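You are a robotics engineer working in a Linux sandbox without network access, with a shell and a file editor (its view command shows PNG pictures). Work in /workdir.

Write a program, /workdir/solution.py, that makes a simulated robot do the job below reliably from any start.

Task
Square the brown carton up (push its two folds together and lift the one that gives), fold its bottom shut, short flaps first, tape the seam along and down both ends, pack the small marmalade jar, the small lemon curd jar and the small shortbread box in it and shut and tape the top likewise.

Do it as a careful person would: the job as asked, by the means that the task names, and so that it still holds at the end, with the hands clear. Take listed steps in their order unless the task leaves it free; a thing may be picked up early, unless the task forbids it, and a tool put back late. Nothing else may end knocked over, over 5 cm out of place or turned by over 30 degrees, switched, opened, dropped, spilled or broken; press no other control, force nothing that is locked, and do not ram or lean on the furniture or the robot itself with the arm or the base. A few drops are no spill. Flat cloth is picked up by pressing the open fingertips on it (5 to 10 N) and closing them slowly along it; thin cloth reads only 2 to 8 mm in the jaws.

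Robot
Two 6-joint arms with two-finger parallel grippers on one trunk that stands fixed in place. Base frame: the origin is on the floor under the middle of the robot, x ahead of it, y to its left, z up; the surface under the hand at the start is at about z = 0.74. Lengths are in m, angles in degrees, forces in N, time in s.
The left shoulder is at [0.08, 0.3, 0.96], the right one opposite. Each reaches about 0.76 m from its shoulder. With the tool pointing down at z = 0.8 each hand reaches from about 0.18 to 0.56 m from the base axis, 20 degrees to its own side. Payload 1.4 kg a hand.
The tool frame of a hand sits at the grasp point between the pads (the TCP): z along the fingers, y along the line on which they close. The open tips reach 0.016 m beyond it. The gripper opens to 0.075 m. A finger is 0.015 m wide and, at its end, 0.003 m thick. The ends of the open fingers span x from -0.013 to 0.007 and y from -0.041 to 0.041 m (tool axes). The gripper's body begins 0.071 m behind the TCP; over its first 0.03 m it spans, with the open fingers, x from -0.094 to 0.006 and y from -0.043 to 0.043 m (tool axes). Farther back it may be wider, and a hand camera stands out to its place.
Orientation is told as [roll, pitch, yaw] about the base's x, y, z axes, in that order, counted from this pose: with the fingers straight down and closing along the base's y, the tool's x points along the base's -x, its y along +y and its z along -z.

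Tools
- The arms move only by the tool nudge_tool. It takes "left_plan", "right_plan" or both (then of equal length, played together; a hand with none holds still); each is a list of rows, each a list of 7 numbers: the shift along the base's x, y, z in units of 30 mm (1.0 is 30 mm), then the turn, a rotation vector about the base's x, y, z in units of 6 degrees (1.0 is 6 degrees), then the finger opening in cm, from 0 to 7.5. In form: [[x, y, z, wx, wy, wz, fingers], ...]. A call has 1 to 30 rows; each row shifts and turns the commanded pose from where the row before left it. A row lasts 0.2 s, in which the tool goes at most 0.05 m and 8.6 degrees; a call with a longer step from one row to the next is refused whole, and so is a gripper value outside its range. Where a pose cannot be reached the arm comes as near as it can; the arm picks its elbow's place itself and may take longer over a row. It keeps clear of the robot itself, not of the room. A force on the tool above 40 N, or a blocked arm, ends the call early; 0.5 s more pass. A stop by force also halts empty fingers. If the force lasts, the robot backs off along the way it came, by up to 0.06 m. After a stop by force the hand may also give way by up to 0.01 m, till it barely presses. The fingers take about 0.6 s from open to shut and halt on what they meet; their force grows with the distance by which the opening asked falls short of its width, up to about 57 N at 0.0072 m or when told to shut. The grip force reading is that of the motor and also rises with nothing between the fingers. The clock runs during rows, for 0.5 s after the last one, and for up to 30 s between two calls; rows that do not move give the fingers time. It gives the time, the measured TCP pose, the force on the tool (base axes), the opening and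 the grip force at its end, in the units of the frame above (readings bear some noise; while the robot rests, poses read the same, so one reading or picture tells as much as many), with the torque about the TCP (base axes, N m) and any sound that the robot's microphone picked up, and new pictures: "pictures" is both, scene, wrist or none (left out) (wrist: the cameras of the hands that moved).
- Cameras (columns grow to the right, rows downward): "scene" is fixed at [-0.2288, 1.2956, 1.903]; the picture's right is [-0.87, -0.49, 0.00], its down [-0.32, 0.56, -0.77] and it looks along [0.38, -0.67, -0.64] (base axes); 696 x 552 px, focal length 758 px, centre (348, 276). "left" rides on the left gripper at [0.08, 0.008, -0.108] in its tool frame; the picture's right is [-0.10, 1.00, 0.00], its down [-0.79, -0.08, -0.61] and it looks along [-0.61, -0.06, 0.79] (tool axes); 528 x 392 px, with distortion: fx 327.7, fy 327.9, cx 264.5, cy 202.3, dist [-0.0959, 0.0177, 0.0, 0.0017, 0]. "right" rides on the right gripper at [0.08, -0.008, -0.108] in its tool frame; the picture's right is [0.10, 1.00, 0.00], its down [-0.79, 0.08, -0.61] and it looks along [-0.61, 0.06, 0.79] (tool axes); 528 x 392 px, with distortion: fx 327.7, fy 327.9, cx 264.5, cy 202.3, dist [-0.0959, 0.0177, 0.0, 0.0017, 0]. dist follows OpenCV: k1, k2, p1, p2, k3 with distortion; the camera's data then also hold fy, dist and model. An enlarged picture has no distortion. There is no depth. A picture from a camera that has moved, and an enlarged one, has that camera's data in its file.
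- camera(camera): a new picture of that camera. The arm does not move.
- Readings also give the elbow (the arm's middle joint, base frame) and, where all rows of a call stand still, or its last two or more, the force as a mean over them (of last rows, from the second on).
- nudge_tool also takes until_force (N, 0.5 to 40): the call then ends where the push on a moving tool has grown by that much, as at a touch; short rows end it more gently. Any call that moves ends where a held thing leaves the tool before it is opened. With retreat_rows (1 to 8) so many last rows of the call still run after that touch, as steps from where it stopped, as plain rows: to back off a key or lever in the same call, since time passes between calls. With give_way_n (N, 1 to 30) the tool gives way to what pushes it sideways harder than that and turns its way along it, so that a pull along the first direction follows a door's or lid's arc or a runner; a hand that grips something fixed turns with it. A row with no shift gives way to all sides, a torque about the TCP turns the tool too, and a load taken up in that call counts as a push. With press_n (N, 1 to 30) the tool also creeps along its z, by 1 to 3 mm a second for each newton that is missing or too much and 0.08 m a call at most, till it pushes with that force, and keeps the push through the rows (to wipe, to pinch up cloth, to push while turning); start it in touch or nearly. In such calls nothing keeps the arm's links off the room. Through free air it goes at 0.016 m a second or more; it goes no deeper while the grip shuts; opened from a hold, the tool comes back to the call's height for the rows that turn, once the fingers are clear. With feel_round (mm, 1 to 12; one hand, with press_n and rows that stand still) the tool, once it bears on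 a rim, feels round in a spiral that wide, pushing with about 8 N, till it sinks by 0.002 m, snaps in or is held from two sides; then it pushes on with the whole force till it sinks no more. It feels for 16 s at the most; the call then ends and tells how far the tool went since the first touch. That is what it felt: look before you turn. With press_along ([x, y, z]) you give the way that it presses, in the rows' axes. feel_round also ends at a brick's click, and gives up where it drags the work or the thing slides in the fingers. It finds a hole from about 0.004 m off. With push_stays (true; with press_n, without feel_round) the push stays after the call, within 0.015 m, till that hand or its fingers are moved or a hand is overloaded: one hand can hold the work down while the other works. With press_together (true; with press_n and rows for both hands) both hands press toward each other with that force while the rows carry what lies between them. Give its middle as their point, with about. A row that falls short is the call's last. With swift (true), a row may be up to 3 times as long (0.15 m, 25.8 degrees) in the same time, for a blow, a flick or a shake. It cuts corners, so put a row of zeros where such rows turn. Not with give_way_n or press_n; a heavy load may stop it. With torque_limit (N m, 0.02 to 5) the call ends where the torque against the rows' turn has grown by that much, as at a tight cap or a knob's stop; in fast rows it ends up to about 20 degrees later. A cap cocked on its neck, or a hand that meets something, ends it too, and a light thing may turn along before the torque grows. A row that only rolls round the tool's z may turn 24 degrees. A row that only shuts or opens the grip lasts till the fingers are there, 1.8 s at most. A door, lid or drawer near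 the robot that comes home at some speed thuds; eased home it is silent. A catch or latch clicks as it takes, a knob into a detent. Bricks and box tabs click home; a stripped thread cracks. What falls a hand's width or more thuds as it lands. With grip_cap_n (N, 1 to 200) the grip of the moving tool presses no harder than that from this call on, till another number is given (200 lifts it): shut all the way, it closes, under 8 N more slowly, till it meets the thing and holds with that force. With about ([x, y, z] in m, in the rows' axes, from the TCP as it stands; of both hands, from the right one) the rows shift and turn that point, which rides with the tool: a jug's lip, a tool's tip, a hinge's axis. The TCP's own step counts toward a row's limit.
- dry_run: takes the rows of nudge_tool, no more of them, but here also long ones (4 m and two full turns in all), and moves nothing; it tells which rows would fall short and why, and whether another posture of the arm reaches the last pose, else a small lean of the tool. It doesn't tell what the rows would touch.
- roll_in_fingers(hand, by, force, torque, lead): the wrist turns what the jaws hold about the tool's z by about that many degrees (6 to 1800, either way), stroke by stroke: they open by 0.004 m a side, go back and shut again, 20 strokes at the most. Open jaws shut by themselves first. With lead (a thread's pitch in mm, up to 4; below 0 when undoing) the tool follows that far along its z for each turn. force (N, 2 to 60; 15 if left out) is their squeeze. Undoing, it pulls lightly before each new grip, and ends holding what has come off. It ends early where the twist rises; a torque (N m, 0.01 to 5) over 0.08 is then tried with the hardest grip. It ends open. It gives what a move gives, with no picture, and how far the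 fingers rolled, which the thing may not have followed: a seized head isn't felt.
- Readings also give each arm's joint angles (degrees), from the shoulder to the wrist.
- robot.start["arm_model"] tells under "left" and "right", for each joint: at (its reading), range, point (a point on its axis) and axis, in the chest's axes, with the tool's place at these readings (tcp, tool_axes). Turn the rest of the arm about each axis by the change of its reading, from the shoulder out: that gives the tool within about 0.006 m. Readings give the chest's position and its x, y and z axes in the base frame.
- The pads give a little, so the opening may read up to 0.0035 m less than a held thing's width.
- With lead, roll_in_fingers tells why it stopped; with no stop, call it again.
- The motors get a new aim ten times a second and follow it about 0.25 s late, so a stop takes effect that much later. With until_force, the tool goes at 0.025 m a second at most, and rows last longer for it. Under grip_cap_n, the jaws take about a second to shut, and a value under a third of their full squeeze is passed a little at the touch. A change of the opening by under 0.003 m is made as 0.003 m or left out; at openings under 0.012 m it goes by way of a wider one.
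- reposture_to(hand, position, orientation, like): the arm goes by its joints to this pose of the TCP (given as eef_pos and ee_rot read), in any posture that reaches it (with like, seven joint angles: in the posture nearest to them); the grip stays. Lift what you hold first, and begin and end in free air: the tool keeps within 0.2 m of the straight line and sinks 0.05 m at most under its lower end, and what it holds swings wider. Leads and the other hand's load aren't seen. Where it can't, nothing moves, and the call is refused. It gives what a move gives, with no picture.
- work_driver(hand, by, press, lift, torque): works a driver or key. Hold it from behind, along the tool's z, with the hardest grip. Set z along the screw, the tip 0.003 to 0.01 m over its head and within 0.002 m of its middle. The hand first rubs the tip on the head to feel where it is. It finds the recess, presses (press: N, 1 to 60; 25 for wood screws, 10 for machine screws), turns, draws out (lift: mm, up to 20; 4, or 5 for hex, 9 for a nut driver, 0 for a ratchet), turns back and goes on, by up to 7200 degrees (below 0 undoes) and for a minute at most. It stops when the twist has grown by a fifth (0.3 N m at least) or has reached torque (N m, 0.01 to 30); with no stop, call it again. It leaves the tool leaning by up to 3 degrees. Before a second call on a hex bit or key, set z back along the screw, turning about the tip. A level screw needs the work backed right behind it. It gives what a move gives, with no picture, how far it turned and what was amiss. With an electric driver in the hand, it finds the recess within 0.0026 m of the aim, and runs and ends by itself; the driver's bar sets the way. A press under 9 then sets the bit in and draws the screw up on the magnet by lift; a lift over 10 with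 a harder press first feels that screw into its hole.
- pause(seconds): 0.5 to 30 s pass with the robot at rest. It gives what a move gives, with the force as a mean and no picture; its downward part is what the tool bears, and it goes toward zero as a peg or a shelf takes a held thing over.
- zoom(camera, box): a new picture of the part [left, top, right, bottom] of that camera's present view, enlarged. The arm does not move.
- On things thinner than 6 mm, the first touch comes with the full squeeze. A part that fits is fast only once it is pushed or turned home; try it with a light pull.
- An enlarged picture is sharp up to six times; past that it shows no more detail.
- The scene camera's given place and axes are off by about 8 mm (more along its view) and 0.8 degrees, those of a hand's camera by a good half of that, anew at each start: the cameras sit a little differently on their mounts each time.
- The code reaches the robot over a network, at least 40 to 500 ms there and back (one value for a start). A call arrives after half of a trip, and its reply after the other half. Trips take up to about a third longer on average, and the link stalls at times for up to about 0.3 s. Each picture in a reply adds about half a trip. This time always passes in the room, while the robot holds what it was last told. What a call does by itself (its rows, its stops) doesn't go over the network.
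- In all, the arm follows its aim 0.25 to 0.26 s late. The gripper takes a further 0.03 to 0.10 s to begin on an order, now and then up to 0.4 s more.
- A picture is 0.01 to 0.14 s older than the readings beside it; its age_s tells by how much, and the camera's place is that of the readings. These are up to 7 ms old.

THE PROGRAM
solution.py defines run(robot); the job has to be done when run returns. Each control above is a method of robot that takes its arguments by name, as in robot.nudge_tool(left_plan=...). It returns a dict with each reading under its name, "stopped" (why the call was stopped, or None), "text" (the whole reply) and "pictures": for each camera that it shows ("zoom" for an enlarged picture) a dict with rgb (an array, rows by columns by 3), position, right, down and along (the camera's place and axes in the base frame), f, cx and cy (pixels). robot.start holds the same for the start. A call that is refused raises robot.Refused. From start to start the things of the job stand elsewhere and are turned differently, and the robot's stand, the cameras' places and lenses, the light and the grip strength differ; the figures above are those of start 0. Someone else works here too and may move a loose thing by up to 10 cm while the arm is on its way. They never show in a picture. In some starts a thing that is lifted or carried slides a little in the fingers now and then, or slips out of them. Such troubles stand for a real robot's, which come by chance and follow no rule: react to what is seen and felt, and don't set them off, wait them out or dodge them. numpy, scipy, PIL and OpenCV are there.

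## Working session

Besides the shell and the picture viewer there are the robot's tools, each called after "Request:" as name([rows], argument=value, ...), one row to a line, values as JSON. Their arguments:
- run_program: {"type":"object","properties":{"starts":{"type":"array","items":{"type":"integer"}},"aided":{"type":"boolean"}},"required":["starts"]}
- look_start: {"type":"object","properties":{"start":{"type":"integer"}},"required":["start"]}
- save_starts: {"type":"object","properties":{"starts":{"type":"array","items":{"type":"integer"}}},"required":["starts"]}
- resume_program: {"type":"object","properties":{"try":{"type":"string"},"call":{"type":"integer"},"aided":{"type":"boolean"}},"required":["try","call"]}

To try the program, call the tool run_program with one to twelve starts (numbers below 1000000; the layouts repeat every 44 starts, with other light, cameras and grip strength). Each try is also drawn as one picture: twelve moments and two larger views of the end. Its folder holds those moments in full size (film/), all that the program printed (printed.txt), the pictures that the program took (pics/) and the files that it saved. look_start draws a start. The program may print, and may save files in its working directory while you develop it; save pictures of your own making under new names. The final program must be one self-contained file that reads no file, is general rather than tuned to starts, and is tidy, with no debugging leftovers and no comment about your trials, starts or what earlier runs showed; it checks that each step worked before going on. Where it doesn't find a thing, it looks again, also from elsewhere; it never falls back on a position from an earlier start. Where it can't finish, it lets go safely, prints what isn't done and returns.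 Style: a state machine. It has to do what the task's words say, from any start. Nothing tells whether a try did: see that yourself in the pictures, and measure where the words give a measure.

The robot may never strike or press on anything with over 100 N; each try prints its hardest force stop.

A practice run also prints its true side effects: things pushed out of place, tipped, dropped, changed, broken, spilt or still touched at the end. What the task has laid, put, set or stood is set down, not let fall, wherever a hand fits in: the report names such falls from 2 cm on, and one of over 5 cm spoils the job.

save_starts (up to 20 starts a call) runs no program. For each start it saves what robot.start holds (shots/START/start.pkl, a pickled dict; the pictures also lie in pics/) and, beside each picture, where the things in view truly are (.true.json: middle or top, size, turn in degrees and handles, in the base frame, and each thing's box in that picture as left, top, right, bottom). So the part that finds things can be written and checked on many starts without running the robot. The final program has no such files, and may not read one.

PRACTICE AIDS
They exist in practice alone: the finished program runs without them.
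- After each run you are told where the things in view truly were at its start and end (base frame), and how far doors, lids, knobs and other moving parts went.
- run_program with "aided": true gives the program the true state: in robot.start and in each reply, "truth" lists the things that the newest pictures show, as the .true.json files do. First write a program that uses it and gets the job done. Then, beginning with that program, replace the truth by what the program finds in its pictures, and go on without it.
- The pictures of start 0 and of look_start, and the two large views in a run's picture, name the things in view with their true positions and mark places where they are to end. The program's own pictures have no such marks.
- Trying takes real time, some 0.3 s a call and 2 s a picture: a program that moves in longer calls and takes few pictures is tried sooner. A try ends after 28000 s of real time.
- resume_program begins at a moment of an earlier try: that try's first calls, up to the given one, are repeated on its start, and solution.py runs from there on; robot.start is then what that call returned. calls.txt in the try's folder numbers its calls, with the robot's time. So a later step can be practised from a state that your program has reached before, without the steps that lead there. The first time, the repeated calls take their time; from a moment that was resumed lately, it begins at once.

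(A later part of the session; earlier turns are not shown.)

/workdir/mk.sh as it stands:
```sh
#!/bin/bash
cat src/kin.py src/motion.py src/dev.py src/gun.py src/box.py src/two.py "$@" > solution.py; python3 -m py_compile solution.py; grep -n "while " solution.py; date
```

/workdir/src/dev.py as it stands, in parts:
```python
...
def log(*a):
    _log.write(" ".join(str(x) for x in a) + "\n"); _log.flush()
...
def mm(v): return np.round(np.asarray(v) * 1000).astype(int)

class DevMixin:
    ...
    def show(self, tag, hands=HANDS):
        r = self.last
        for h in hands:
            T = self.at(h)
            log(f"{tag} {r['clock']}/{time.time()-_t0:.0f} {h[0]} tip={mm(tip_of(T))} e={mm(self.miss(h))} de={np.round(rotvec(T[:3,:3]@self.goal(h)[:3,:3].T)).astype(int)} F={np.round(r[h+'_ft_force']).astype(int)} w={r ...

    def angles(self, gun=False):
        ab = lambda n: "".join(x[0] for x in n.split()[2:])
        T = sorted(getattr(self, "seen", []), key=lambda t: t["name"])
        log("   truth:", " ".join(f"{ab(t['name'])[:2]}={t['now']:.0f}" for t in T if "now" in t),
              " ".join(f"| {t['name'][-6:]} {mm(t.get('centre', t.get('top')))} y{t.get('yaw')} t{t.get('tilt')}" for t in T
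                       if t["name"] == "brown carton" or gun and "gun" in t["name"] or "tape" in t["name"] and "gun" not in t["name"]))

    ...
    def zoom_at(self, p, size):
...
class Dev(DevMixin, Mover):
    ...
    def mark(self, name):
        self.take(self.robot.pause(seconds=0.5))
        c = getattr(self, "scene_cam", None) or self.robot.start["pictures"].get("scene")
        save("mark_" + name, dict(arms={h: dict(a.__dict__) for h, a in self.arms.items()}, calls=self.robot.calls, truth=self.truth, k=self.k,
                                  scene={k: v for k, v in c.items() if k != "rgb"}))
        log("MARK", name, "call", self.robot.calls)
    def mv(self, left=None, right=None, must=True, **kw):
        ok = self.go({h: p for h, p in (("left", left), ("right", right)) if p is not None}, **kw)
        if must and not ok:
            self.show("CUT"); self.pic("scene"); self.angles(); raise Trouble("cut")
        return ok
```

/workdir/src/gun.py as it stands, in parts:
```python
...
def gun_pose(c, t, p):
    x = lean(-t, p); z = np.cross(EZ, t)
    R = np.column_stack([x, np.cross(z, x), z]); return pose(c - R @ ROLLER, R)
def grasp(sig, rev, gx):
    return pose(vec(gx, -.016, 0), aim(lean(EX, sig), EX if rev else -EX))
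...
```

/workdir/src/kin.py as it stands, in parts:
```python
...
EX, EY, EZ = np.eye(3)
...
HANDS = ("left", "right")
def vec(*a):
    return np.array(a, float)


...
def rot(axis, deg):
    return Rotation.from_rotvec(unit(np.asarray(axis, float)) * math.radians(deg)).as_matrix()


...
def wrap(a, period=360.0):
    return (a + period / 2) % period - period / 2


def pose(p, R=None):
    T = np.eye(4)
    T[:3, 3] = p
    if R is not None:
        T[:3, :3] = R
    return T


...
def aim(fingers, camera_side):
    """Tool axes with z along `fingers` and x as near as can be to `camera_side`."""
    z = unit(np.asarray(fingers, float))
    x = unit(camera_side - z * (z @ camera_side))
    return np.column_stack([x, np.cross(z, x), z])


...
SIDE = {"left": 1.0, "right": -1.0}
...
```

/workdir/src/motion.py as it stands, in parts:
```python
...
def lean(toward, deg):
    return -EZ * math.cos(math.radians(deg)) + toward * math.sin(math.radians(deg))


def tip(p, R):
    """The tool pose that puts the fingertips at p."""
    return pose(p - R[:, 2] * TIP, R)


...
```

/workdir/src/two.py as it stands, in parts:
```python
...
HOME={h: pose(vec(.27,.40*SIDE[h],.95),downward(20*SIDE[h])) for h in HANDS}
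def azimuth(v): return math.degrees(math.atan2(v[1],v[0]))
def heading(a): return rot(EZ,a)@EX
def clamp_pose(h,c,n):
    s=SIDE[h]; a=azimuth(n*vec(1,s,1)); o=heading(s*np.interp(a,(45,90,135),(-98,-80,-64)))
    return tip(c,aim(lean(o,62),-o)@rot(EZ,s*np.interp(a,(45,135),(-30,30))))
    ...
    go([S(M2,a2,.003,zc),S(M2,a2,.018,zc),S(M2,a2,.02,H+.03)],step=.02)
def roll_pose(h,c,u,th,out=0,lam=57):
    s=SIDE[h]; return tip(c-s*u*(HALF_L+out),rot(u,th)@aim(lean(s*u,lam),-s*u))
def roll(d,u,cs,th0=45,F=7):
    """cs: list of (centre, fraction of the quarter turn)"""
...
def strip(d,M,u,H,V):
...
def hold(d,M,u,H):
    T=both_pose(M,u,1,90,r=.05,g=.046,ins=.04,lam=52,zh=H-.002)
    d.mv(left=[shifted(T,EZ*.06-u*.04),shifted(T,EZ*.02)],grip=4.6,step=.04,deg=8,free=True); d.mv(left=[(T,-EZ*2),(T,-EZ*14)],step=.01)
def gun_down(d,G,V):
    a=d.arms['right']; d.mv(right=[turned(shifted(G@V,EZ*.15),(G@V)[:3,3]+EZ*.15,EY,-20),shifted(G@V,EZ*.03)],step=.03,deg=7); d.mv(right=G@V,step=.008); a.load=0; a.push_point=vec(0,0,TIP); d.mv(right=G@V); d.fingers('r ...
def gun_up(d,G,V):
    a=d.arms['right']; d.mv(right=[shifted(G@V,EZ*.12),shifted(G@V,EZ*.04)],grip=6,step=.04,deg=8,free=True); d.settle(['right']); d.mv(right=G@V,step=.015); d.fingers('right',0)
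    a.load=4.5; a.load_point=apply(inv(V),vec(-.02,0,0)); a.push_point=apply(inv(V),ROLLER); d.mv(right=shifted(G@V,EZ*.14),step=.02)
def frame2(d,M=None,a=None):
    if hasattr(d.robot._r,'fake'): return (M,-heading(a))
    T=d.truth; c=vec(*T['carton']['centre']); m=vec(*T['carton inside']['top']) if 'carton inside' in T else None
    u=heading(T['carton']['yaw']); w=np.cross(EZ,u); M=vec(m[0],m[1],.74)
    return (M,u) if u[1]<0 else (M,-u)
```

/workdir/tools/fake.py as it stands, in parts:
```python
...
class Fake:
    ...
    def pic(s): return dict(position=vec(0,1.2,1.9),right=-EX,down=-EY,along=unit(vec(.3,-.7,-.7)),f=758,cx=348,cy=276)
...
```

```bash
cd /workdir && cat src/box.py src/gun.py && cat exp/e9.py exp/g5.py exp/g6.py exp/g7.py exp/g9.py
```

```text
AWAY=pose(vec(.12,.58,.96),downward(75))
def swing(H,n,r,phi,off):
    a=math.radians(phi); return H+r*(math.sin(a)*n+math.cos(a)*EZ)+off*(math.sin(a)*EZ-math.cos(a)*n)
def pinch_R(w,psi,lam=40):
    u=np.cross(w,EZ); return rot(u,psi)@aim(lean(-u,lam),u)
def stand_at(X,w,a,dz,psi,du=0.03):
    u=np.cross(w,EZ); a=math.radians(a)
    H=X+u*du-w*.072+w*(.144*math.cos(a)-.162*math.sin(a))+EZ*(.144*math.sin(a)+.162*math.cos(a)+dz)
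    return pose(H-lean(w,psi)*.045,pinch_R(w,psi))
def cal17(d,hands=('left',)):
    for h,o in (('left',vec(0,.15,1.3,.05,.7,-1.9)),('right',vec(-.3,.7,.3,-.65,-1.8,0))):
        if h in hands:
            a=d.arms[h]; a.offset=o; a.q=a.q+o; a.goal=arm_frames(h,a.q)[0]
def frame(d):
    T=d.truth; u=rot(EZ,T['carton']['yaw'])@EX; w=np.cross(EZ,u); M=(vec(*T['carton back wall']['centre'])+vec(*T['carton']['centre']))/2; M[2]=.74
    return M,u,w
def short_pose(h,M,u,phi,out=0,dd=.02,r=.058,zh=.158,end=.03):
    s=SIDE[h]; w=np.cross(EZ,u); k=np.interp(phi,(55,105),(1,0)); t=rot(EZ,s*(12+8*k))@(s*u)
    p=swing(M-s*u*.102+w*((.07-dd-end)*k+end)+EZ*zh,s*u,r,phi,.006+out)
    return tip(p,rot(u,5+5*k)@aim(lean(t,np.interp(phi,(0,90,138),(52,46,31))),-t))
def straddle(M,u,depth,g,gap=.006,zh=.158,dw=-.022,mu=10):
    w=np.cross(EZ,u); return tip(M-u*(.104+gap-g/2)+w*dw+EZ*(zh-depth),aim(lean(w,mu),-w))
def back_pose(M,u,phi,rho,g,r=.04,ins=.052,lam=45,zh=.162):
    w=np.cross(EZ,u); o=swing(M-u*(.102-ins)+w*.072+EZ*zh,-w,r,phi,.0035)
    R=rot(u,rho)@aim(lean(u,lam),-u); return finger(o,R,np.sign(R[:,1]@w),g)
def normal(n,phi): return n*math.cos(math.radians(phi))-EZ*math.sin(math.radians(phi))
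def hold_pose(h,M,u,phi=0,r=.048,du=.03,zh=.162,lam=42):
    s=SIDE[h]; w=np.cross(EZ,u); H=M-s*u*du+w*.072+EZ*zh
    return turned(pose(H+EZ*r,aim(lean(s*u,lam),-s*u)),H,u,phi)
def front_pose(M,u,phi,out=0,du=.05,r=.055,zh=.162,beta=40):
    w=np.cross(EZ,u); t=rot(EZ,-beta)@-u
    return tip(swing(M+u*du-w*.072+EZ*zh,w,r,phi,.006+out),aim(lean(t,50),-t))
def deep_pose(M,u,up=0,ins=.04,lam=60,zh=.162,deep=.007):
    w=np.cross(EZ,u); return tip(M-u*(.102-ins)-w*.072+EZ*(zh-deep+up),aim(lean(u,lam),-u))
def finger(p,R,side,g):
    """tool pose with one fingertip (side=+1: the +y one) at p"""
    return tip(p-R[:,1]*side*(g/2+.0015),R)
def y_pose(M,u,phi,r,rho,out=0,g=.042,ins=.042,lam=42,zh=.162):
    w=np.cross(EZ,u); o=swing(M+u*(.102-ins)+w*.072+EZ*zh,-w,r,phi,.0035+out)
    R=rot(u,rho)@aim(lean(-u,lam),u); return finger(o,R,np.sign(R[:,1]@w),g)
YS=((15,.012,15),(28,.012,28),(36,.03,24),(48,.04,14),(68,.042,2),(90,.042,0))
def arc_pose(M,u,phi,out=0,ins=.05,lam=45,r=.048,zh=.162,g=.055,rho=0):
    w=np.cross(EZ,u); o=swing(M-u*(.102-ins)-w*.072+EZ*zh,w,r,phi,.0035+out)
    R=rot(u,rho)@aim(lean(u,lam),-u); return finger(o,R,-np.sign(R[:,1]@w),g)
def span_pose(M,u,phi,rho,r,out=0,lam=35,dw=-.012,zh=.158,yaw=15):
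    w=np.cross(EZ,u); o=swing(M+u*.102+w*dw+EZ*zh,-u,r,phi,.004+out); t=rot(EZ,yaw)@w
    R=rot(w,rho)@aim(lean(t,lam),-t); return finger(o,R,np.sign(R[:,1]@u),.075)
def stay_pose(h,M,u,phi,out=0,dd=.022,r=.048,zh=.158,lam=55):
    s=SIDE[h]; w=np.cross(EZ,u); t=rot(EZ,s*18)@(s*u)
    return tip(swing(M-s*u*.102+w*(.07-dd)+EZ*zh,s*u,r,phi,.006+out),rot(u,10)@aim(lean(t,lam),-t))
def seam_pose(M,u,z,du=-.03,lam=40,zh=.164):
    return tip(M+u*du+EZ*(zh+z),aim(lean(u,lam),-u))
def long_pose(h,M,u,side,phi,out=0,du=.04,r=.055,zh=.162,beta=30,lam=45):
    """closed tips on the long flap at side (+1 back, -1 front)"""
    s=SIDE[h]; w=np.cross(EZ,u); t=unit(s*u*math.cos(math.radians(beta))-side*w*math.sin(math.radians(beta)))
    return tip(swing(M-s*u*du+side*w*.072+EZ*zh,-side*w,r,phi,.006+out),aim(lean(t,lam),-t))
def over_pose(h,M,u,phi,out=0,dd=.02,zh=.158,end=-.005):
    s=SIDE[h]; w=np.cross(EZ,u); k=np.interp(phi,(55,115),(1,0)); t=rot(EZ,s*20*k)@(s*u)
    r=np.interp(phi,(110,160),(.058,.048))
    p=swing(M-s*u*.102+w*((.07-dd-end)*k+end)+EZ*zh,s*u,r,phi,.006+out)
    return tip(p,rot(u,10*k)@aim(lean(t,np.interp(phi,(0,90,130,175),(52,46,33,0))),-t))
def squeeze_pose(M,u,phi,out=0,zh=.158,dw=-.04,mu=3):
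    """inner fingertip on the left flap, outer one outside the left wall"""
    w=np.cross(EZ,u); r=np.interp(phi,(110,150),(.048,.044)); p=swing(M-u*.102+w*dw+EZ*zh,u,r,phi,.003+out)
    g=(p-M)@u+.104+np.interp(phi,(100,135,165),(.012,.006,0)); R=aim(lean(w,mu),-w)
    return tip(p-u*g/2,R),np.zeros(3),round(g*100,2)
def end_pose(h,M,u,side,phi=0,r=.05,du=.088,zh=.162,lam=78):
    """pinch on the end of the long flap at side (+1 back, -1 front)"""
    s=SIDE[h]; w=np.cross(EZ,u); H=M-s*u*du+side*w*.072+EZ*zh
    return turned(pose(H+EZ*r,aim(lean(s*u,lam),-s*u)),H,u,side*phi)
def both_pose(M,u,side,phi,out=0,ins=.05,lam=45,r=.048,zh=.162,g=.055,rho=0):
    w=np.cross(EZ,u); o=swing(M-u*(.102-ins)+side*w*.072+EZ*zh,-side*w,r,phi,.0035+out)
    R=rot(u,rho*side)@aim(lean(u,lam),-u); return finger(o,R,side*np.sign(R[:,1]@w),g)

ROLLER = vec(0.1415, -0.0505, 0.0)
def gun_pose(c, t, p):
    x = lean(-t, p); z = np.cross(EZ, t)
    R = np.column_stack([x, np.cross(z, x), z]); return pose(c - R @ ROLLER, R)
def grasp(sig, rev, gx):
    return pose(vec(gx, -.016, 0), aim(lean(EX, sig), EX if rev else -EX))
inv = np.linalg.inv
def run(robot):
    d=Dev(robot)
    c=d.truth['carton']; u=rot(EZ,c['yaw'])@EX; w=np.cross(EZ,u); C=vec(c['centre'][0],c['centre'][1],0.74)
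    LF=C-0.1*u; H=C+0.1*u
    RL=aim(lean(u,48),-w); RR=aim(lean(-u,35),-w)
    L0=tip(LF-0.012*u+EZ*0.02,RL); R0=tip(H+0.16*u+EZ*0.02,RR)
    d.mv(left=[shifted(L0,EZ*0.1),L0],right=[shifted(R0,EZ*0.1),R0],grip=0,free=True)
    d.settle(HANDS,0.003,1)
    d.mv(left=shifted(L0,-EZ*0.028),right=shifted(R0,-EZ*0.028),step=0.008); d.show('touch')
    z={h:tip_of(d.at(h))[2] for h in HANDS}
    L2=tip(LF-0.012*u+EZ*(z['left']-0.74),RL)
    ang=lambda: d.truth['carton left wall']['now']
    R1=tip(H+0.16*u+EZ*(z['right']-0.74+0.005),RR)
    d.mv(left=(L2,-EZ*8),right=R1,step=0.01); d.show('set')
    d.mv(right=shifted(R1,-u*0.036),step=0.006); d.show('in')
    s=(tip_of(d.at('right'))-tip_of(R1))@u
    R2=shifted(R1,u*(s+0.006)-EZ*0.002)
    d.mv(right=R2,grip=0.8,rest=3); d.mv(right=(R2,-EZ*4)); d.show('down')
    d.mv(left=(L2,u*3-EZ*8),right=(shifted(R2,-u*0.004),-u*9-EZ*2)); d.show('F9')
    R2=shifted(R2,u*((tip_of(d.at('right'))-tip_of(R2))@u+0.002))
    def arc(th,F,r=0.14):
        b=u*r*math.cos(math.radians(th))+EZ*r*math.sin(math.radians(th))
        return shifted(R2,b-u*0.14-EZ*0.005),-unit(b+0.2*u)*F
    F=25
    d.mv(left=(L2,u*(F-4)-EZ*8),right=(R2,-u*F-EZ*2)); d.show(f'F{F}'); pass
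    d.mv(right=arc(12,F),step=0.006); d.show('lift'); d.pic('right'); d.angles()
    if ang()<5: return
    d.mv(left=[(L2,u*10-EZ*8),(L2,u*6-EZ*8)],right=[arc(20,14),arc(30,9)],step=0.008); 
    d.mv(left=(L2,u*3-EZ*8),right=[arc(40,7),arc(50,6),arc(60,6)],step=0.012); 
    dn=lambda th,F: (arc(th,0)[0],-EZ*F)
    d.mv(right=[arc(70,6),arc(80,6),dn(88,6)],step=0.012); d.show('88'); d.pic('right'); d.angles()
    d.k.update(u=u,w=w,R2=R2,L2=L2,C=C); d.mark('sq')
    d.mv(left=[shifted(L2,-u*0.02+EZ*0.02),shifted(L2,-u*0.12+EZ*0.15)]); d.show('away'); d.zoom_at(C,0.5); d.angles()
    for th in (105,120,135):
        d.mv(right=[dn(th-7,6),dn(th,6)],step=0.012); d.show(th); d.zoom_at(C,0.5); d.angles()
    d.mv(right=[dn(125,3),dn(115,2),dn(105,0),shifted(dn(95,0)[0],EZ*0.005),shifted(dn(80,0)[0],EZ*0.05)],step=0.012); d.show('back'); d.zoom_at(C,0.5); d.angles()
    d.mv(left=pose(vec(.28,.3,.96),DOWN),right=pose(vec(.28,-.3,.96),DOWN)); d.zoom_at(C,0.5); d.angles()
    d.mark('tube')
def run(robot):
    d=Dev(robot,('020','tube')); l=['left']; r=['right']; cal17(d,HANDS)
    d.pic('scene'); d.pic('right'); u=rot(EZ,d.truth['carton']['yaw'])@EX; w=np.cross(EZ,u); C=vec(*d.truth['carton back wall']['centre']); log(C,u); LAM=42; DU=.045
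    def look(tag): d.show(tag); d.zoom_at(M+EZ*.15,.45); d.angles()
    P=pose(C+u*DU-w*0.092+EZ*0.004,pinch_R(w,68,LAM))
    d.mv(right=[shifted(P,-P[:3,2]*.06+EZ*0.04),shifted(P,-P[:3,2]*.05)],grip=6,free=True); d.settle(r,0.003,1)
    d.mv(right=P,step=0.015); d.fingers('right',0); M=C-EZ*.14; look('pinch'); assert d.width('right')>.0005
    u=rot(EZ,-85)@EX; w2=np.cross(EZ,u); M=vec(.37,0,.74)
    S=lambda a,dz,psi: pose(stand_at(M,w2,a,dz,psi,DU)[:3,3],pinch_R(w2,psi,LAM))
    d.mv(right=[shifted(P,EZ*0.04),pose(P[:3,3]+EZ*0.10,pinch_R(w,42,LAM)),S(28,.02,22)],step=0.02)
    d.mv(right=[S(*s) for s in ((26,0,20),(17,0,13),(8,0,6),(0,0,0))],step=0.012); d.settle(r,.003,1)
    d.mv(right=(d.goal('right'),-EZ*4)); look('held'); d.mark('held')
    M,u,w=frame(d)
    S=lambda out: tip(M-u*(.108+out)-w*.055+EZ*.14,rot(u,15)@aim(lean(u,52),-u))
    d.mv(left=[shifted(S(.08),EZ*.06),S(.05)],grip=0,free=True); d.settle(l,.003,1)
    d.mv(left=S(-.004),step=.008); look('pre'); M,u,w=frame(d)
    P=lambda h,phi,f=0,**k: (over_pose(h,M,u,phi,**k),f*normal(SIDE[h]*u,phi))
    d.mv(left=[S(.025),P('left',0,out=.02)],step=.02); d.settle(l,.003,1)
    d.mv(left=[P('left',0),P('left',15,2)]+[P('left',a,3) for a in (30,45,60,75,90,105,120)],step=.012); look('L120'); M,u,w=frame(d)
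    d.mv(left=[P('left',105),P('left',80,out=.02),shifted(P('left',60,out=.02)[0],EZ*.03-u*.06)],step=.03); d.mark('left')
    G=d.goal('right'); d.mv(right=G); d.fingers('right',6)
    d.mv(right=[turned(shifted(G,u*.06+EZ*.05),G[:3,3]+EZ*.05,u,25),pose(G[:3,3]+u*.15+EZ*.03-w*.03,aim(lean(w,45),-w))]); look('free'); M,u,w=frame(d)
    Z=lambda depth,g: (straddle(M,u,depth,g,gap=.008,dw=-.026,mu=8),0*EZ,g*100)
    d.mv(left=[Z(-.09,.065)],free=True); d.mv(left=Z(-.04,.065)); d.settle(l,.003,1)
    d.mv(left=[Z(.0,.065),Z(.02,.065),Z(.04,.065)],step=.012); look('in')
    d.mv(left=[Z(.04,g) for g in (.05,.035,.022,.012)],step=.004); look('squeezed')
    d.mv(left=[Z(.04,.04),Z(.02,.06),Z(-.03,.065),Z(-.09,.065)],step=.02); look('out'); M,u,w=frame(d); d.mark('over')
    K=dict(du=.07,lam=55)
    H=hold_pose('left',M,u,**K); d.mv(left=[shifted(H,-H[:3,2]*.07)],grip=5,free=True); d.settle(l,.003,1)
    d.mv(left=H,step=.02); d.fingers('left',0); d.mv(left=(H,-EZ*4)); look('held'); M,u,w=frame(d)
    k=dict(dd=.05,end=-.015)
    d.mv(right=[shifted(P('right',0,out=.05,**k)[0],EZ*.02),P('right',0,out=.02,**k)],grip=0,free=True); d.settle(r,.003,1)
    d.mv(right=[P('right',0,**k),P('right',15,1,**k)]+[P('right',a,3,**k) for a in (30,45,60,75,90,98)],step=.015); look('R98'); d.k.update(M=M,u=u); d.mark('shorts')
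    d.mv(left=[(hold_pose('left',M,u,a,**K),-EZ*4) for a in (15,30,42)],step=.012); look('twist'); d.mark('twisted')
    if d.truth['carton back bottom flap']['now']<22: return
    Q=lambda h,side,phi,f=0,**k: (long_pose(h,M,u,side,phi,**k),f*normal(-side*w,phi))
    d.mv(right=[P('right',80,out=.01,**k),shifted(P('right',30,out=.02,**k)[0],EZ*.04),shifted(Q('right',-1,0,out=.025)[0],EZ*.04),Q('right',-1,0,out=.025)],step=.03); d.settle(r,.003,1); look('front0')
    d.mv(right=[Q('right',-1,a,f) for a,f in ((0,0),(15,2),(30,3),(45,4))],step=.012); look('front45')
    if d.truth['carton front bottom flap']['now']<25: return
    d.mv(right=[Q('right',-1,a,5) for a in (60,75,92)],step=.012); look('front90'); d.mark('front')
    G=d.goal('left'); d.mv(left=G); d.fingers('left',4)
    B=lambda *a,**k: Q('left',1,*a,beta=0,**k)
    d.mv(left=[shifted(G,-u*.07+EZ*.03),(shifted(B(15,out=.02)[0],-u*.06+EZ*.02),0*EZ,0),B(15,out=.02)],step=.03); look('back0')
    d.mv(left=[B(a,f) for a,f in ((20,0),(35,2),(50,3),(70,4),(92,5))],step=.012); look('back90'); d.mark('both')
    d.mv(left=shifted(B(50,out=.02)[0],EZ*.02),right=[shifted(Q('right',-1,50,out=.02)[0],EZ*.02),pose(vec(.42,-.3,.95),aim(lean(EX,20),-EX))]); look('rest'); M,u,w=frame(d)
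    d.mv(left=seam_pose(M,u,.06),grip=7.5); d.settle(l,.003,1)
    d.mv(left=[(seam_pose(M,u,.02),-EZ*4),(seam_pose(M,u,0),-EZ*9)],step=.012); look('shut'); d.k.update(zip('Muw',frame(d))); d.mark('shut')
def run(robot):
    d=Dev(robot,('041','held')); l=['left']; r=['right']; M,u,w=frame(d)
    def look(tag): d.show(tag); d.zoom_at(M+EZ*.15,.45); d.angles()
    S=lambda out: tip(M-u*(.108+out)-w*.055+EZ*.14,rot(u,15)@aim(lean(u,52),-u))
    d.mv(left=[shifted(S(.08),EZ*.06),S(.05)],grip=0,free=True); d.settle(l,.003,1)
    d.mv(left=S(-.004),step=.008); look('pre'); M,u,w=frame(d)
    P=lambda h,phi,f=0,**k: (short_pose(h,M,u,phi,**{'end':.045,**k}),f*normal(SIDE[h]*u,phi))
    d.mv(left=[S(.025),P('left',0,out=.02)],step=.02); d.settle(l,.003,1)
    d.mv(left=[P('left',0),P('left',15,2)]+[P('left',a,3) for a in (30,45,60,75,90,100)],step=.012); look('L100')
    d.mv(left=[P('left',75,out=.01),shifted(P('left',50,out=.02)[0],EZ*.02-u*.06)],step=.03); d.mark('left')
    G=d.goal('right'); d.mv(right=G); d.fingers('right',6)
    d.mv(right=[turned(shifted(G,u*.06+EZ*.05),G[:3,3]+EZ*.05,u,25),pose(G[:3,3]+u*.15+EZ*.03-w*.03,aim(lean(w,45),-w))]); look('free'); M,u,w=frame(d)
    Z=lambda phi,f=0,**k: (lambda z: (z[0],-EZ*f,z[2]))(squeeze_pose(M,u,phi,**k))
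    up=lambda z,v: (shifted(z[0],v),0*EZ,z[2])
    d.mv(left=[up(Z(50),EZ*.04-u*.04),up(Z(50),EZ*.025)],free=True); d.settle(l,.003,1)
    d.mv(left=[Z(50),Z(70,2),Z(90,3),Z(105,3)],step=.012); look('in')
    d.mv(left=[Z(a,3) for a in (120,135)],step=.012); look('135')
    d.mv(left=[Z(150,1),Z(160),Z(172)],step=.004,rest=2); look('squeezed')
    d.mv(left=[Z(150),Z(130),Z(105),up(Z(80),EZ*.01),up(Z(80),EZ*.06-u*.04)],step=.02); look('out'); M,u,w=frame(d); d.mark('over'); assert d.truth['carton left bottom flap']['now']>80
    K=dict(du=.07,lam=55)
    H=hold_pose('left',M,u,**K); d.mv(left=[shifted(H,-H[:3,2]*.07)],grip=5,free=True); d.settle(l,.003,1)
    d.mv(left=H,step=.02); d.fingers('left',0); d.mv(left=(H,-EZ*4)); look('held'); M,u,w=frame(d)
    k=dict(dd=.07,end=-.005)
    d.mv(right=[shifted(P('right',0,out=.05,**k)[0],EZ*.02),P('right',0,out=.02,**k)],grip=0,free=True); d.settle(r,.003,1)
    d.mv(right=[P('right',0,**k),P('right',15,1,**k)]+[P('right',a,3,**k) for a in (30,45,60,75,90,98)],step=.015); look('R98'); d.k.update(M=M,u=u); d.mark('shorts')
    d.mv(left=[(hold_pose('left',M,u,a,**K),-EZ*4) for a in (15,30,42)],step=.012); look('twist'); d.mark('twisted')
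    if d.truth['carton back bottom flap']['now']<22: return
    Q=lambda h,side,phi,f=0,**k: (long_pose(h,M,u,side,phi,**k),f*normal(-side*w,phi))
    d.mv(right=[P('right',80,out=.01,**k),shifted(P('right',30,out=.02,**k)[0],EZ*.04),shifted(Q('right',-1,0,out=.025)[0],EZ*.04),Q('right',-1,0,out=.025)],step=.03); d.settle(r,.003,1); look('front0')
    d.mv(right=[Q('right',-1,a,f) for a,f in ((0,0),(15,2),(30,3),(45,4))],step=.012); look('front45')
    if d.truth['carton front bottom flap']['now']<25: return
    d.mv(right=[Q('right',-1,a,5) for a in (60,75,92)],step=.012); look('front90'); d.mark('front')
    G=d.goal('left'); d.mv(left=G); d.fingers('left',4)
    B=lambda *a,**k: Q('left',1,*a,beta=0,**k)
    d.mv(left=[shifted(G,-u*.07+EZ*.03),(shifted(B(15,out=.02)[0],-u*.06+EZ*.02),0*EZ,0),B(15,out=.02)],step=.03); look('back0')
    d.mv(left=[B(a,f) for a,f in ((20,0),(35,2),(50,3),(70,4),(92,5))],step=.012); look('back90'); d.mark('both')
    d.mv(left=shifted(B(50,out=.02)[0],EZ*.02),right=[shifted(Q('right',-1,50,out=.02)[0],EZ*.02),pose(vec(.42,-.3,.95),aim(lean(EX,20),-EX))]); look('rest'); M,u,w=frame(d)
    d.mv(left=seam_pose(M,u,.06),grip=7.5); d.settle(l,.003,1)
    d.mv(left=[(seam_pose(M,u,.02),-EZ*4),(seam_pose(M,u,0),-EZ*9)],step=.012); look('shut'); d.k.update(zip('Muw',frame(d))); d.mark('shut')
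def run(robot):
    d=Dev(robot,('043','over')); l=['left']; r=['right']; M,u,w=frame(d)
    def look(tag): d.show(tag); d.zoom_at(M+EZ*.15,.45); d.angles()
    H=lambda a: end_pose('left',M,u,1,a,lam=74,du=.085)
    d.mv(left=[shifted(H(0),-H(0)[:3,2]*.07)],grip=5,free=True); d.settle(l,.003,1)
    d.mv(left=H(0),step=.02); d.fingers('left',0); d.mv(left=(H(0),-EZ*4)); look('held'); M,u,w=frame(d)
    P=lambda h,phi,f=0,**k: (short_pose(h,M,u,phi,dd=.07,end=-.005,**k),f*normal(SIDE[h]*u,phi))
    d.mv(right=[shifted(P('right',0,out=.05)[0],EZ*.02),P('right',0,out=.02)],grip=0,free=True); d.settle(r,.003,1)
    d.mv(right=[P('right',0),P('right',15,1)]+[P('right',a,2+a/35) for a in (30,45,60,75,90,100)],step=.015); look('R98')
    d.mv(left=[(H(a),-EZ*5) for a in (15,30,42)],step=.012)
    B=lambda phi,f=0,**k: (long_pose('right',M,u,1,phi,du=.05,beta=0,r=.05,**k),-EZ*f)
    G=d.goal('right')
    d.mv(right=[shifted(G,EZ*.03-w*.015),shifted(G,EZ*.085-w*.015+u*.01),shifted(B(62)[0],EZ*.05)],step=.03)
    d.mv(left=[(H(a),-EZ*6) for a in (52,64)],step=.012); look('twist'); M,u,w=frame(d); d.mark('twisted')
    d.mv(right=[shifted(B(62)[0],EZ*.015)]); d.settle(r,.003,1)
    d.mv(right=[B(62,1),B(68,4)],step=.01); look('taken')
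    G=d.goal('left'); d.mv(left=G,grip=1.5,rest=2); d.mv(left=shifted(G,-G[:3,2]*.06)); look('off')
    d.mv(right=[B(78,5),B(90,9)],step=.012); look('back90'); M,u,w=frame(d); d.mark('back')
    A=lambda *a,**k: arc_pose(M,u,*a,**k)
    d.mv(left=[(shifted(A(0,.02),-u*.06+EZ*.05),0*EZ,5.5),shifted(A(0,.02),EZ*.03),A(0,.015)],free=True); d.settle(l,.003,1)
    d.mv(left=[(A(a),normal(w,a)*(1+a/20)) for a in (0,15,30,45)],step=.012); look('A45')
    d.mv(left=[(A(a),normal(w,a)*(1+a/11)) for a in (60,75,90)],step=.012); look('A90')
    G=d.goal('right'); d.mv(right=[shifted(G,EZ*.03),pose(vec(.42,-.3,.95),aim(lean(EX,20),-EX))]); look('one'); d.k.update(zip('Muw',frame(d))); d.mark('shut')
    if d.truth['carton front bottom flap']['now']<70: return
    g=d.truth['red tape gun']; G0=pose(vec(*g['centre']),rot(EZ,g['yaw']))
    N=grasp(0,0,-.08); V=grasp(15,1,-.045); a=d.arms['right']
    up=lambda T,z=0.08: shifted(T,EZ*z)
    d.mv(right=[up(G0@N,.15),up(G0@N,.05)],grip=6,free=True,step=.045,deg=8); d.settle(r,.003,1); d.mv(right=G0@N,step=0.02); d.fingers('right',0)
    a.load=4.5; a.load_point=apply(inv(N),vec(-.02,0,0)); G1=pose(vec(.40,-.375,.769),rot(EZ,-95))
    d.mv(right=[up(G0@N,.06),up(G1@N,.06),G1@N],step=0.02,deg=7); a.load=0; d.mv(right=G1@N); d.fingers('right',6)
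    d.mv(right=up(G1@N,.08)); d.zoom_at(G1[:3,3],.5); d.angles(1)
    g=d.truth['red tape gun']; G1=pose(vec(*g['centre']),rot(EZ,g['yaw']))
    T=up(G1@V,.08); d.mv(right=[pose(T[:3,3],DOWN),T,up(G1@V,.05)],deg=8,free=True); d.settle(r); d.mv(right=G1@V,step=0.015); d.settle(r); d.fingers('right',0); d.show('rev',r)
    a.load=4.5; a.load_point=apply(inv(V),vec(-.02,0,0)); a.push_point=apply(inv(V),ROLLER)
    d.mv(right=up(G1@V,.12),step=0.02); d.pic('scene'); d.angles(1)
    d.k.update(V=V,G1=G1); d.mark('armed')
def run(robot):
    d=Dev(robot,('045','twisted')); l=['left']; r=['right']; M,u,w=frame(d)
    def look(tag): d.show(tag); d.zoom_at(M+EZ*.15,.45); d.angles()
    H=lambda a: end_pose('left',M,u,1,a,lam=74,du=.085)
    H0=d.goal('left'); H=lambda a: turned(H0,M+w*.072+EZ*.162,u,a-64)
    Q=lambda phi,f=0,**k: (long_pose('right',M,u,-1,phi,du=.01,lam=50,**k),f*normal(w,phi))
    d.mv(left=(H(44),-EZ*3),right=shifted(d.goal('right'),u*.06+EZ*.02-w*.08)); H1=shifted(turned(H(44),M,EZ,15),vec(.385,-.05,.74)-M)
    d.mv(left=(H1,-EZ*2.5),step=.01,deg=3); d.mv(left=(H1,-EZ*5)); look('moved'); M,u,w=frame(d); H=lambda a: turned(H1,M+w*.072+EZ*.162,u,a-44)
    d.mv(left=(H(44),-EZ*5),right=[shifted(Q(0,out=.025)[0],EZ*.03),Q(0,out=.02)]); d.settle(r,.003,1); look('front0')
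    def brace(T,q,press):
        F=-w*(q[1]@w)*.8; return T,np.r_[F-EZ*press,np.cross((tip_of(q[0])-tip_of(T))*vec(1,1,0),F)]
    qs=[Q(a,f) for a,f in ((0,0),(15,3),(30,5),(45,6))]
    d.mv(left=[brace(H(44),q,7) for q in qs],right=qs,step=.012); look('front45')
    qs=[Q(60,7),Q(75,8),Q(90,11)]
    d.mv(left=[brace(H(44),q,6) for q in qs],right=qs,step=.012); look('front90')
    if d.truth['carton front bottom flap']['now']<80: return
    d.mv(left=[(H(64),-EZ*5),(H(36),-EZ*1)],step=.012); d.mv(left=H(36),grip=3,rest=2); d.mv(left=shifted(H(36),-H(36)[:3,2]*.055)); look('off'); M,u,w=frame(d); d.mark('front')
    A=lambda *a,**k: both_pose(M,u,1,*a,r=.05,g=.046,ins=.04,lam=52,**k)
    d.mv(left=[(shifted(A(30,.02),-u*.08+EZ*.03),0*EZ,4.6),shifted(A(30,.015),EZ*.02),A(30,.01)],free=True); d.settle(l,.003,1)
    G=d.goal('right')
    d.mv(left=[(A(a,rho=-10),normal(-w,a)*f) for a,f in ((30,1),(45,5),(60,7),(75,9))],right=[(G,-EZ*10+w*f) for f in (0,2,3,2)],step=.012); look('A75')
    d.mv(left=[(A(90,rho=-8),-EZ*11-w*2),(A(90),-EZ*16)],right=(G,-EZ*8),step=.012); look('A90')
    G=d.goal('right'); d.mv(right=[shifted(G,EZ*.03),pose(vec(.42,-.3,.95),aim(lean(EX,20),-EX))]); look('one'); d.k.update(zip('Muw',frame(d))); d.mark('shut')
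    if min(d.truth[f'carton {n} bottom flap']['now'] for n in ('front','back'))<70: return
    g=d.truth['red tape gun']; G0=pose(vec(*g['centre']),rot(EZ,g['yaw']))
    N=grasp(0,0,-.08); V=grasp(15,1,-.045); a=d.arms['right']
    up=lambda T,z=0.08: shifted(T,EZ*z)
    d.mv(right=[up(G0@N,.15),up(G0@N,.05)],grip=6,free=True,step=.045,deg=8); d.settle(r,.003,1); d.mv(right=G0@N,step=0.02); d.fingers('right',0)
    a.load=4.5; a.load_point=apply(inv(N),vec(-.02,0,0)); G1=pose(vec(.40,-.375,.769),rot(EZ,-95))
    d.mv(right=[up(G0@N,.06),up(G1@N,.06),G1@N],step=0.02,deg=7); a.load=0; d.mv(right=G1@N); d.fingers('right',6)
    d.mv(right=up(G1@N,.08)); d.zoom_at(G1[:3,3],.5); d.angles(1)
    g=d.truth['red tape gun']; G1=pose(vec(*g['centre']),rot(EZ,g['yaw']))
    T=up(G1@V,.08); d.mv(right=[pose(T[:3,3],DOWN),T,up(G1@V,.05)],deg=8,free=True); d.settle(r); d.mv(right=G1@V,step=0.015); d.settle(r); d.fingers('right',0); d.show('rev',r)
    a.load=4.5; a.load_point=apply(inv(V),vec(-.02,0,0)); a.push_point=apply(inv(V),ROLLER)
    d.mv(right=up(G1@V,.12),step=0.02); d.pic('scene'); d.angles(1)
    d.k.update(V=V,G1=G1); d.mark('armed')
    t=-u
    def look(tag,cam=True):
        d.show(tag); log('   roller',mm((apply(d.at('right')@inv(V),ROLLER)-M)@np.c_[t,w,EZ])); d.zoom_at(M+EZ*.2-t*.1,.6); d.angles(1)
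    M,u,w=frame(d); t=-u
    P=lambda s,z,p,f=0*EZ: (gun_pose(M+t*s+EZ*z,t,p)@V,f)
    A,B=d.goal('right'),P(-.2,.16,5)[0]
    for k in (.35,.7,1): d.mv(right=blend(A,B,k)); look(k)
    d.mv(right=P(-.14,.115,5)); d.settle(r); look('near'); d.mark('near')
    d.mv(right=[P(-.116,.115,5),P(-.116,.115,5,t*6)],step=.006,rest=2); look('touch')
    d.mv(right=[P(-.116,.16,5,t*6)],step=.006); look('up')
    C=lambda a,p,F: P(-.104-.012*math.cos(math.radians(a)),.164+.012*math.sin(math.radians(a)),p,normal(t,a)*F)
    d.mv(right=[C(0,5,6),C(45,10,7),C(90,15,8),P(-.07,.176,15,-EZ*8)],step=.006); look('top'); d.mark('top')
    d.mv(right=[P(-.02,.176,15,-EZ*8)],step=.008); look('mid')
    for x in d.seen:
        if 'tape' in x['name']: log(x)
```

```bash
cd /workdir && cat src/kin.py && cat tools/fake.py && cat tools/geo.py
```

```text
import math

import cv2
import numpy as np
from scipy.optimize import least_squares
from scipy.spatial.transform import Rotation

# ---------------------------------------------------------------- geometry

EX, EY, EZ = np.eye(3)
DOWN = np.diag([-1.0, 1.0, -1.0])
HANDS = ("left", "right")


def vec(*a):
    return np.array(a, float)


def unit(v):
    return v / np.linalg.norm(v)


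def rot(axis, deg):
    return Rotation.from_rotvec(unit(np.asarray(axis, float)) * math.radians(deg)).as_matrix()


def rotvec(R):
    return Rotation.from_matrix(R).as_rotvec(degrees=True)


def from_rotvec(w):
    return Rotation.from_rotvec(w, degrees=True).as_matrix()


def wrap(a, period=360.0):
    return (a + period / 2) % period - period / 2


def pose(p, R=None):
    T = np.eye(4)
    T[:3, 3] = p
    if R is not None:
        T[:3, :3] = R
    return T


def shifted(T, d):
    return pose(T[:3, 3] + d, T[:3, :3])


def turned(T, point, axis, deg):
    R = rot(axis, deg)
    return pose(point + R @ (T[:3, 3] - point), R @ T[:3, :3])


def apply(T, pts):
    return np.asarray(pts, float) @ T[:3, :3].T + T[:3, 3]


def blend(A, B, t):
    w = rotvec(B[:3, :3] @ A[:3, :3].T)
    return pose(A[:3, 3] + t * (B[:3, 3] - A[:3, 3]), from_rotvec(t * w) @ A[:3, :3])


def apart(A, B):
    """Distance and angle between two poses."""
    return (np.linalg.norm(A[:3, 3] - B[:3, 3]), np.linalg.norm(rotvec(A[:3, :3] @ B[:3, :3].T)))


def aim(fingers, camera_side):
    """Tool axes with z along `fingers` and x as near as can be to `camera_side`."""
    z = unit(np.asarray(fingers, float))
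    x = unit(camera_side - z * (z @ camera_side))
    return np.column_stack([x, np.cross(z, x), z])


def downward(yaw=0.0):
    return rot(EZ, yaw) @ DOWN


# ---------------------------------------------------------------- arm kinematics

SIDE = {"left": 1.0, "right": -1.0}
JOINT_RANGE = np.array([[-148, 173], [-88, 118], [2, 175], [-88, 88], [2, 178], [-118, 118]], float)
UPPER_ARM, FOREARM, WRIST_DROP = 0.264, math.hypot(0.245, 0.06), 0.074
FOREARM_BEND = math.atan2(0.06, 0.245)
WRIST_IN_TOOL = vec(-0.044, 0.0, -0.1664)


def solve_arm(hand, T):
    """Joint angles for a tool pose, with the places of shoulder, elbow and wrist; None if out of reach."""
    R = T[:3, :3]
    wrist = T[:3, 3] + R @ WRIST_IN_TOOL
    foot = vec(0.06, 0.3 * SIDE[hand], 0.96)
    d = wrist - foot
    q1 = math.atan2(d[1], d[0])
    out, across = vec(math.cos(q1), math.sin(q1), 0), vec(-math.sin(q1), math.cos(q1), 0)
    z = R[:, 2]
    sideways = math.asin(max(-1.0, min(1.0, z @ across)))
    pitch = math.atan2(-(z @ out), -z[2])
    r = d @ out - 0.02 + WRIST_DROP * math.sin(pitch)
    h = d[2] + WRIST_DROP * math.cos(pitch)
    c = (r * r + h * h - UPPER_ARM ** 2 - FOREARM ** 2) / (2 * UPPER_ARM * FOREARM)
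    if abs(c) > 1:
        return None
    bend = math.acos(c)
    q2 = math.atan2(r, h) - math.atan2(FOREARM * math.sin(bend), UPPER_ARM + FOREARM * math.cos(bend))
    q3 = bend + FOREARM_BEND
    q4 = math.pi + pitch - q2 - q3
    x0 = -out * math.cos(pitch) + EZ * math.sin(pitch)
    roll = math.atan2(np.cross(x0, R[:, 0]) @ z, x0 @ R[:, 0])
    s = SIDE[hand]
    q = np.degrees([-s * q1, q2, q3, q4, math.pi / 2 + s * sideways, -s * roll])
    shoulder = foot + 0.02 * out
    elbow = shoulder + UPPER_ARM * (out * math.sin(q2) + EZ * math.cos(q2))
    return q, np.array([shoulder, elbow, shoulder + r * out + h * EZ, wrist])


def joint_margin(hand, T):
    """Degrees left to the nearest joint stop in this pose; negative where it cannot be reached."""
    found = solve_arm(hand, T)
    if found is None:
        return -90.0
    q = found[0]
    return float(min((q - JOINT_RANGE[:, 0]).min(), (JOINT_RANGE[:, 1] - q).min(), q[2] - 25))


def read_pose(reply, hand):
    R = Rotation.from_euler("xyz", reply[hand + "_ee_rot"], degrees=True).as_matrix() @ DOWN
    return pose(reply[hand + "_eef_pos"], R)


def arm_frames(hand, q):
    """Tool pose for joint angles, with a point on each joint's axis and that axis."""
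    s = SIDE[hand]
    R = rot(EZ, -s * q[0])
    p = vec(0.06, 0.3 * s, 0.96)
    points, axes = [p], [-s * EZ]
    links = ((vec(0.02, 0, 0), EY, q[1]), (vec(0, 0, UPPER_ARM), EY, q[2] - 90), (vec(0.245, 0, 0.06), EY, q[3] - 90),
             (vec(0, 0, -WRIST_DROP), s * EX, q[4] - 90), (np.zeros(3), s * EZ, q[5]))
    for offset, axis, angle in links:
        p = p + R @ offset
        points.append(p)
        axes.append(R @ axis)
        R = R @ rot(axis, angle)
    R = R @ DOWN
    return pose(p - R @ WRIST_IN_TOOL, R), np.array(points), np.array(axes)


def jacobian(hand, q):
    T, points, axes = arm_frames(hand, q)
    return np.vstack([np.cross(axes, T[:3, 3] - points).T, axes.T])

"""offline kinematic check: python3 tools/fake.py  (runs solution.py on an ideal robot)"""
import sys,os,pickle,glob,re,runpy
exec(open('/workdir/tools/geo.py').read())
os.makedirs('/tmp/fake',exist_ok=True); os.chdir('/tmp/fake')
src=open('/workdir/solution.py').read()
class Fake:
    class Refused(Exception): pass
    def __init__(s,T,W):
        s.T,s.W,s.t=T,W,0.; s.start=s.reply(); s.start['pictures']={'scene':s.pic()}
    def pic(s): return dict(position=vec(0,1.2,1.9),right=-EX,down=-EY,along=unit(vec(.3,-.7,-.7)),f=758,cx=348,cy=276)
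    def reply(s,**k):
        r=dict(clock=round(s.t,1),stopped=None,text='',pictures={},**k)
        for h in HANDS:
            r[h+'_eef_pos']=s.T[h][:3,3]; r[h+'_ee_rot']=Rotation.from_matrix(s.T[h][:3,:3]@DOWN.T).as_euler('xyz',degrees=True); r[h+'_ft_force']=np.zeros(3); r[h+'_gripper_width']=max(s.W[h],.0025)
        return r
    def nudge_tool(s,left_plan=None,right_plan=None,**k):
        P={h:p for h,p in (('left',left_plan),('right',right_plan)) if p}; m={h:99 for h in P}; g=b=zz=999
        for i in range(len(next(iter(P.values())))):
            for h,p in P.items():
                r=np.array(p[i]); s.T[h]=pose(s.T[h][:3,3]+r[:3]*.03,from_rotvec(r[3:6]*6)@s.T[h][:3,:3]); s.W[h]=r[6]/100; mj=joint_margin(h,s.T[h]); m[h]=min(m[h],mj)
                if mj<4 and mj==m[h] and solve_arm(h,s.T[h]): s.note=f'row {i}/{len(p)} {h[0]} q={solve_arm(h,s.T[h])[0].round().astype(int)}'
            s.t+=.2
            if i%2==0 or i==len(p)-1:
                if all(solve_arm(h,s.T[h]) for h in HANDS):
                    B={h:thin(balls(h,s.T[h],s.W[h])) for h in HANDS}; g=min(g,int(1000*dist(B['left'],B['right'])))
                    for h in P: b=min(b,body(B[h]*vec(1,-SIDE[h],1,1))); zz=min(zz,int(1000*(B[h][:,2]-B[h][:,3]).min())-740)
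        s.t+=.7
        if min(m.values())<4 or g<25 or b<8 or '-v' in sys.argv:
            f=sys._getframe(); L=[]
            while f:
                if f.f_code.co_filename.endswith('solution.py') and f.f_code.co_name not in ('send','go','mv','g','move','<lambda>'): L.append(f'{f.f_code.co_name}:{f.f_lineno}')
                f=f.f_back
            print(f't={s.t:.0f}',{h[0]:int(v) for h,v in m.items()},'gap',g,'body',b,'z',zz,*L[:3],getattr(s,'note','')); s.note=''
        return s.reply()
    def pause(s,seconds): return s.reply()
    def camera(s,camera): r=s.reply(); r['pictures']={camera:s.pic()}; return r
    def zoom(s,camera,box): return s.camera('zoom')
m=re.search(r"Dev\(robot,\('(\d+)','(\w+)'\)\)",src)
if m:
    k=pickle.load(open(sorted(glob.glob(f'/workdir/runs/{m[1]}*/mark_{m[2]}.pkl'))[-1],'rb')); T={h:k['arms'][h]['told'] for h in HANDS}; W={h:k['arms'][h]['grip']/100 for h in HANDS}
else: T={h:pose(vec(.27,.3*SIDE[h],.96),DOWN) for h in HANDS}; W={h:.075 for h in HANDS}
R=Fake(T,W); R.fake=True; runpy.run_path('/workdir/solution.py')['run'](R); print('end t',round(R.t))
exec(open('/workdir/tools/clear.py').read())
def gunpts():
    a=np.arange(0,6.28,.2); P=[]
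    for z in (-.027,0,.027):
        P.append(np.c_[.0365+.053*np.cos(a),.0095+.053*np.sin(a),z+0*a]); 
    P.append(grid((-.1535,-.025),(-.028,-.004),(-.016,.016),.012)); P.append(grid((.08,.1415),(-.0505,-.0245),(-.029,.029),.012))
    return np.vstack(P)
GP=gunpts()
from scipy.spatial.distance import cdist
def ggap(G,L,g):
    b=balls('left',L,g); return int(1000*(cdist(apply(G,GP),b[:,:3])-b[:,3]).min())
import itertools
def thin(b,n=5):
    big=b[b[:,3]>0]; sm=b[b[:,3]==0][::n].copy(); sm[:,3]=.004; return np.vstack([big,sm]).astype(np.float32)
def dist(a,b): return (cdist(a[:,:3],b[:,:3])-a[:,3:]-b[:,3]).min()
def body(b):
    q=np.abs(b[:,:3]-vec(.05,0,.845))-vec(.11,.43,.04); d=np.linalg.norm(np.maximum(q,0),axis=1)+np.minimum(q.max(1),0)-b[:,3]
    keep=np.linalg.norm(b[:,:2]-vec(.06,-.3),axis=1)>.12
    m=np.linalg.norm(b[:,:2]-vec(-.03,0),axis=1)-.025-b[:,3]
    return int(1000*min(d[keep].min(),m.min()))
```

```bash
cd /workdir && python3 - <<'E'
s=open('src/two.py').read()
a=s.index('def clamp_pose'); b=s.index('def roll_pose')
new='''def cage_pose(h,M,beta,off,z,out=0,g=.06):
    s=SIDE[h]; b=beta if s>0 else 180-beta; dl=np.interp(b,(43,65,90),(30,10,0)); m=vec(1,s,1)
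    p=heading(b+s*off)*.1277+heading(b)*out+heading(b-180+2*dl)*g/2; o=heading(b-180+dl)*m
    return tip(M+p*m+EZ*z,aim(lean(o,50),-o))
def stroke(d,M,beta,off,M2,beta2,H,F=2.5):
    def S(M,b,out,z,f=0): return {h:(cage_pose(h,M,b,off,z,out),-heading(b+off)*SIDE[h]*f) for h in HANDS}
    def go(L,**k): return d.mv(left=[x['left'] for x in L],right=[x['right'] for x in L],**k)
    zc=H-.04
    go([S(M,beta,.02,H+.03),S(M,beta,.016,zc)],grip=6,free=True,step=.04,deg=8)
    n=max(2,int(abs(beta2-beta)/12)+1)
    go([S(M,beta,0,zc),S(M,beta,0,zc,F)],step=.01,rest=1); d.show('clamp')
    go([S(M+(M2-M)*k,beta+(beta2-beta)*k,0,zc,F) for k in np.arange(1,n+1)/n],step=.02,deg=7); d.show('turned')
    go([S(M2,beta2,.003,zc),S(M2,beta2,.016,zc),S(M2,beta2,.02,H+.03)],step=.02)
def steer(d,M,a,M2,a2,H,look):
    """a: azimuth of -u; turn anticlockwise to a2"""
    for i in range(4):
        off,beta=min(((o,40+(a+k-40)%180) for o,k in ((-9.6,45),(9.6,-45))),key=lambda x:x[1])
        turn=min(a2-a,137-beta); last=turn==a2-a; C=M2 if last else vec(.345,0,.74)
        stroke(d,M,beta,off,C,beta+turn,H); look(); M,u=frame2(d,C,a+turn); want=a+turn; a=want+wrap(azimuth(-u)-want,180); log('stroke',beta,turn,'want',want,mm(C),'got',a,mm(M))
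        if last: break
    return frame2(d,M,a2%180)
'''
s=s[:a]+new+s[b:]
a=s.index('def frame2')
s=s[:a]+'''def frame2(d,M=None,a=None):
    if hasattr(d.robot._r,'fake'): return (M,-heading(a%180))
    T=d.truth; c=vec(*T['carton']['centre']); u=heading(T['carton']['yaw']); w=np.cross(EZ,u)*(1 if c[2]>.82 else -1); M=c+.072*w; M[2]=.74
    return (M,u) if u[1]<0 else (M,-u)
'''
open('src/two.py','w').write(s)
E
cat > exp/s2.py <<'E'
def run(robot):
    d=Dev(robot,('054','one')); H=.164; M,u=frame2(d,vec(.389,-.065,.74),110); G=pose(vec(.35,-.40,.769),rot(EZ,180))
    def look(): d.zoom_at(M+EZ*.12,.5); d.angles(1)
    a=azimuth(-u); M,u=steer(d,M,a,vec(.375,-.03,.74),290,H,look)
    d.mv(left=HOME['left'],right=HOME['right'],step=.045,deg=8); look(); M,u=frame2(d,M,110); d.pic('scene'); d.pic('right'); d.mark('round')
    g=d.truth['red tape gun']; log(g)
    if not hasattr(robot,'fake'): G=pose(vec(*g['centre']),rot(EZ,g['yaw']))
    V=grasp(0,1,-.045); d.k['V']=V
    gun_up(d,G,V); hold(d,M,u,H); t=-u
    d.mv(right=gun_pose(M-t*.22+EZ*(H+.04),t,5)@V,step=.035,deg=7)
    strip(d,M,u,H,V); look(); gun_down(d,G,V); d.mv(left=HOME['left'],right=HOME['right'],step=.045,deg=8); look(); d.mark('two')
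    M,u=frame2(d,M,110); a=azimuth(-u); stroke(d,M,a-45,9.6,vec(.38,0,.74),45,H); look(); M,u=frame2(d,vec(.38,0,.74),90); w=np.cross(EZ,u); d.mark('straight')
    roll(d,u,[(M+EZ*.118,0),(M+EZ*.14,.1),(M+EZ*.148,.35),(M+EZ*.135-w*.01,.65),(M+EZ*.095-w*.02,.92),(M+EZ*.072-w*.02,1)]); look(); d.mark('side')
    M=M-w*.02
    roll(d,u,[(M+EZ*.074,0),(M+EZ*.095,.1),(M+EZ*.10,.4),(M+EZ*.09,.75),(M+EZ*.065,.95),(M+EZ*.046,1)]); look(); d.mark('upright')
E
./mk.sh exp/s2.py && python3 tools/fake.py
```

```text
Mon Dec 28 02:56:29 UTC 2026
t=10 {'l': 21, 'r': 23} gap 136 body -4 z 122 stroke:517 steer:524 run:569 
t=12 {'l': 17, 'r': 5} gap 165 body -7 z 122 stroke:518 steer:524 run:569 
t=15 {'l': 7, 'r': 15} gap 81 body -13 z 117 stroke:514 steer:524 run:569 
t=16 {'l': 27, 'r': 18} gap 139 body -6 z 126 stroke:516 steer:524 run:569 
t=20 {'l': 20, 'r': 19} gap 137 body -5 z 126 stroke:517 steer:524 run:569 
t=22 {'l': 16, 'r': 8} gap 163 body -5 z 123 stroke:518 steer:524 run:569 
t=25 {'l': 10, 'r': 16} gap 134 body -11 z 117 stroke:514 steer:524 run:569 
t=27 {'l': 29, 'r': 18} gap 141 body -2 z 126 stroke:516 steer:524 run:569 
t=110 {'l': 0, 'r': 21} gap 170 body 21 z 121 stroke:518 run:577 row 5/6 l q=[ 13  47  50  87  39 -96]
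end t 137
```

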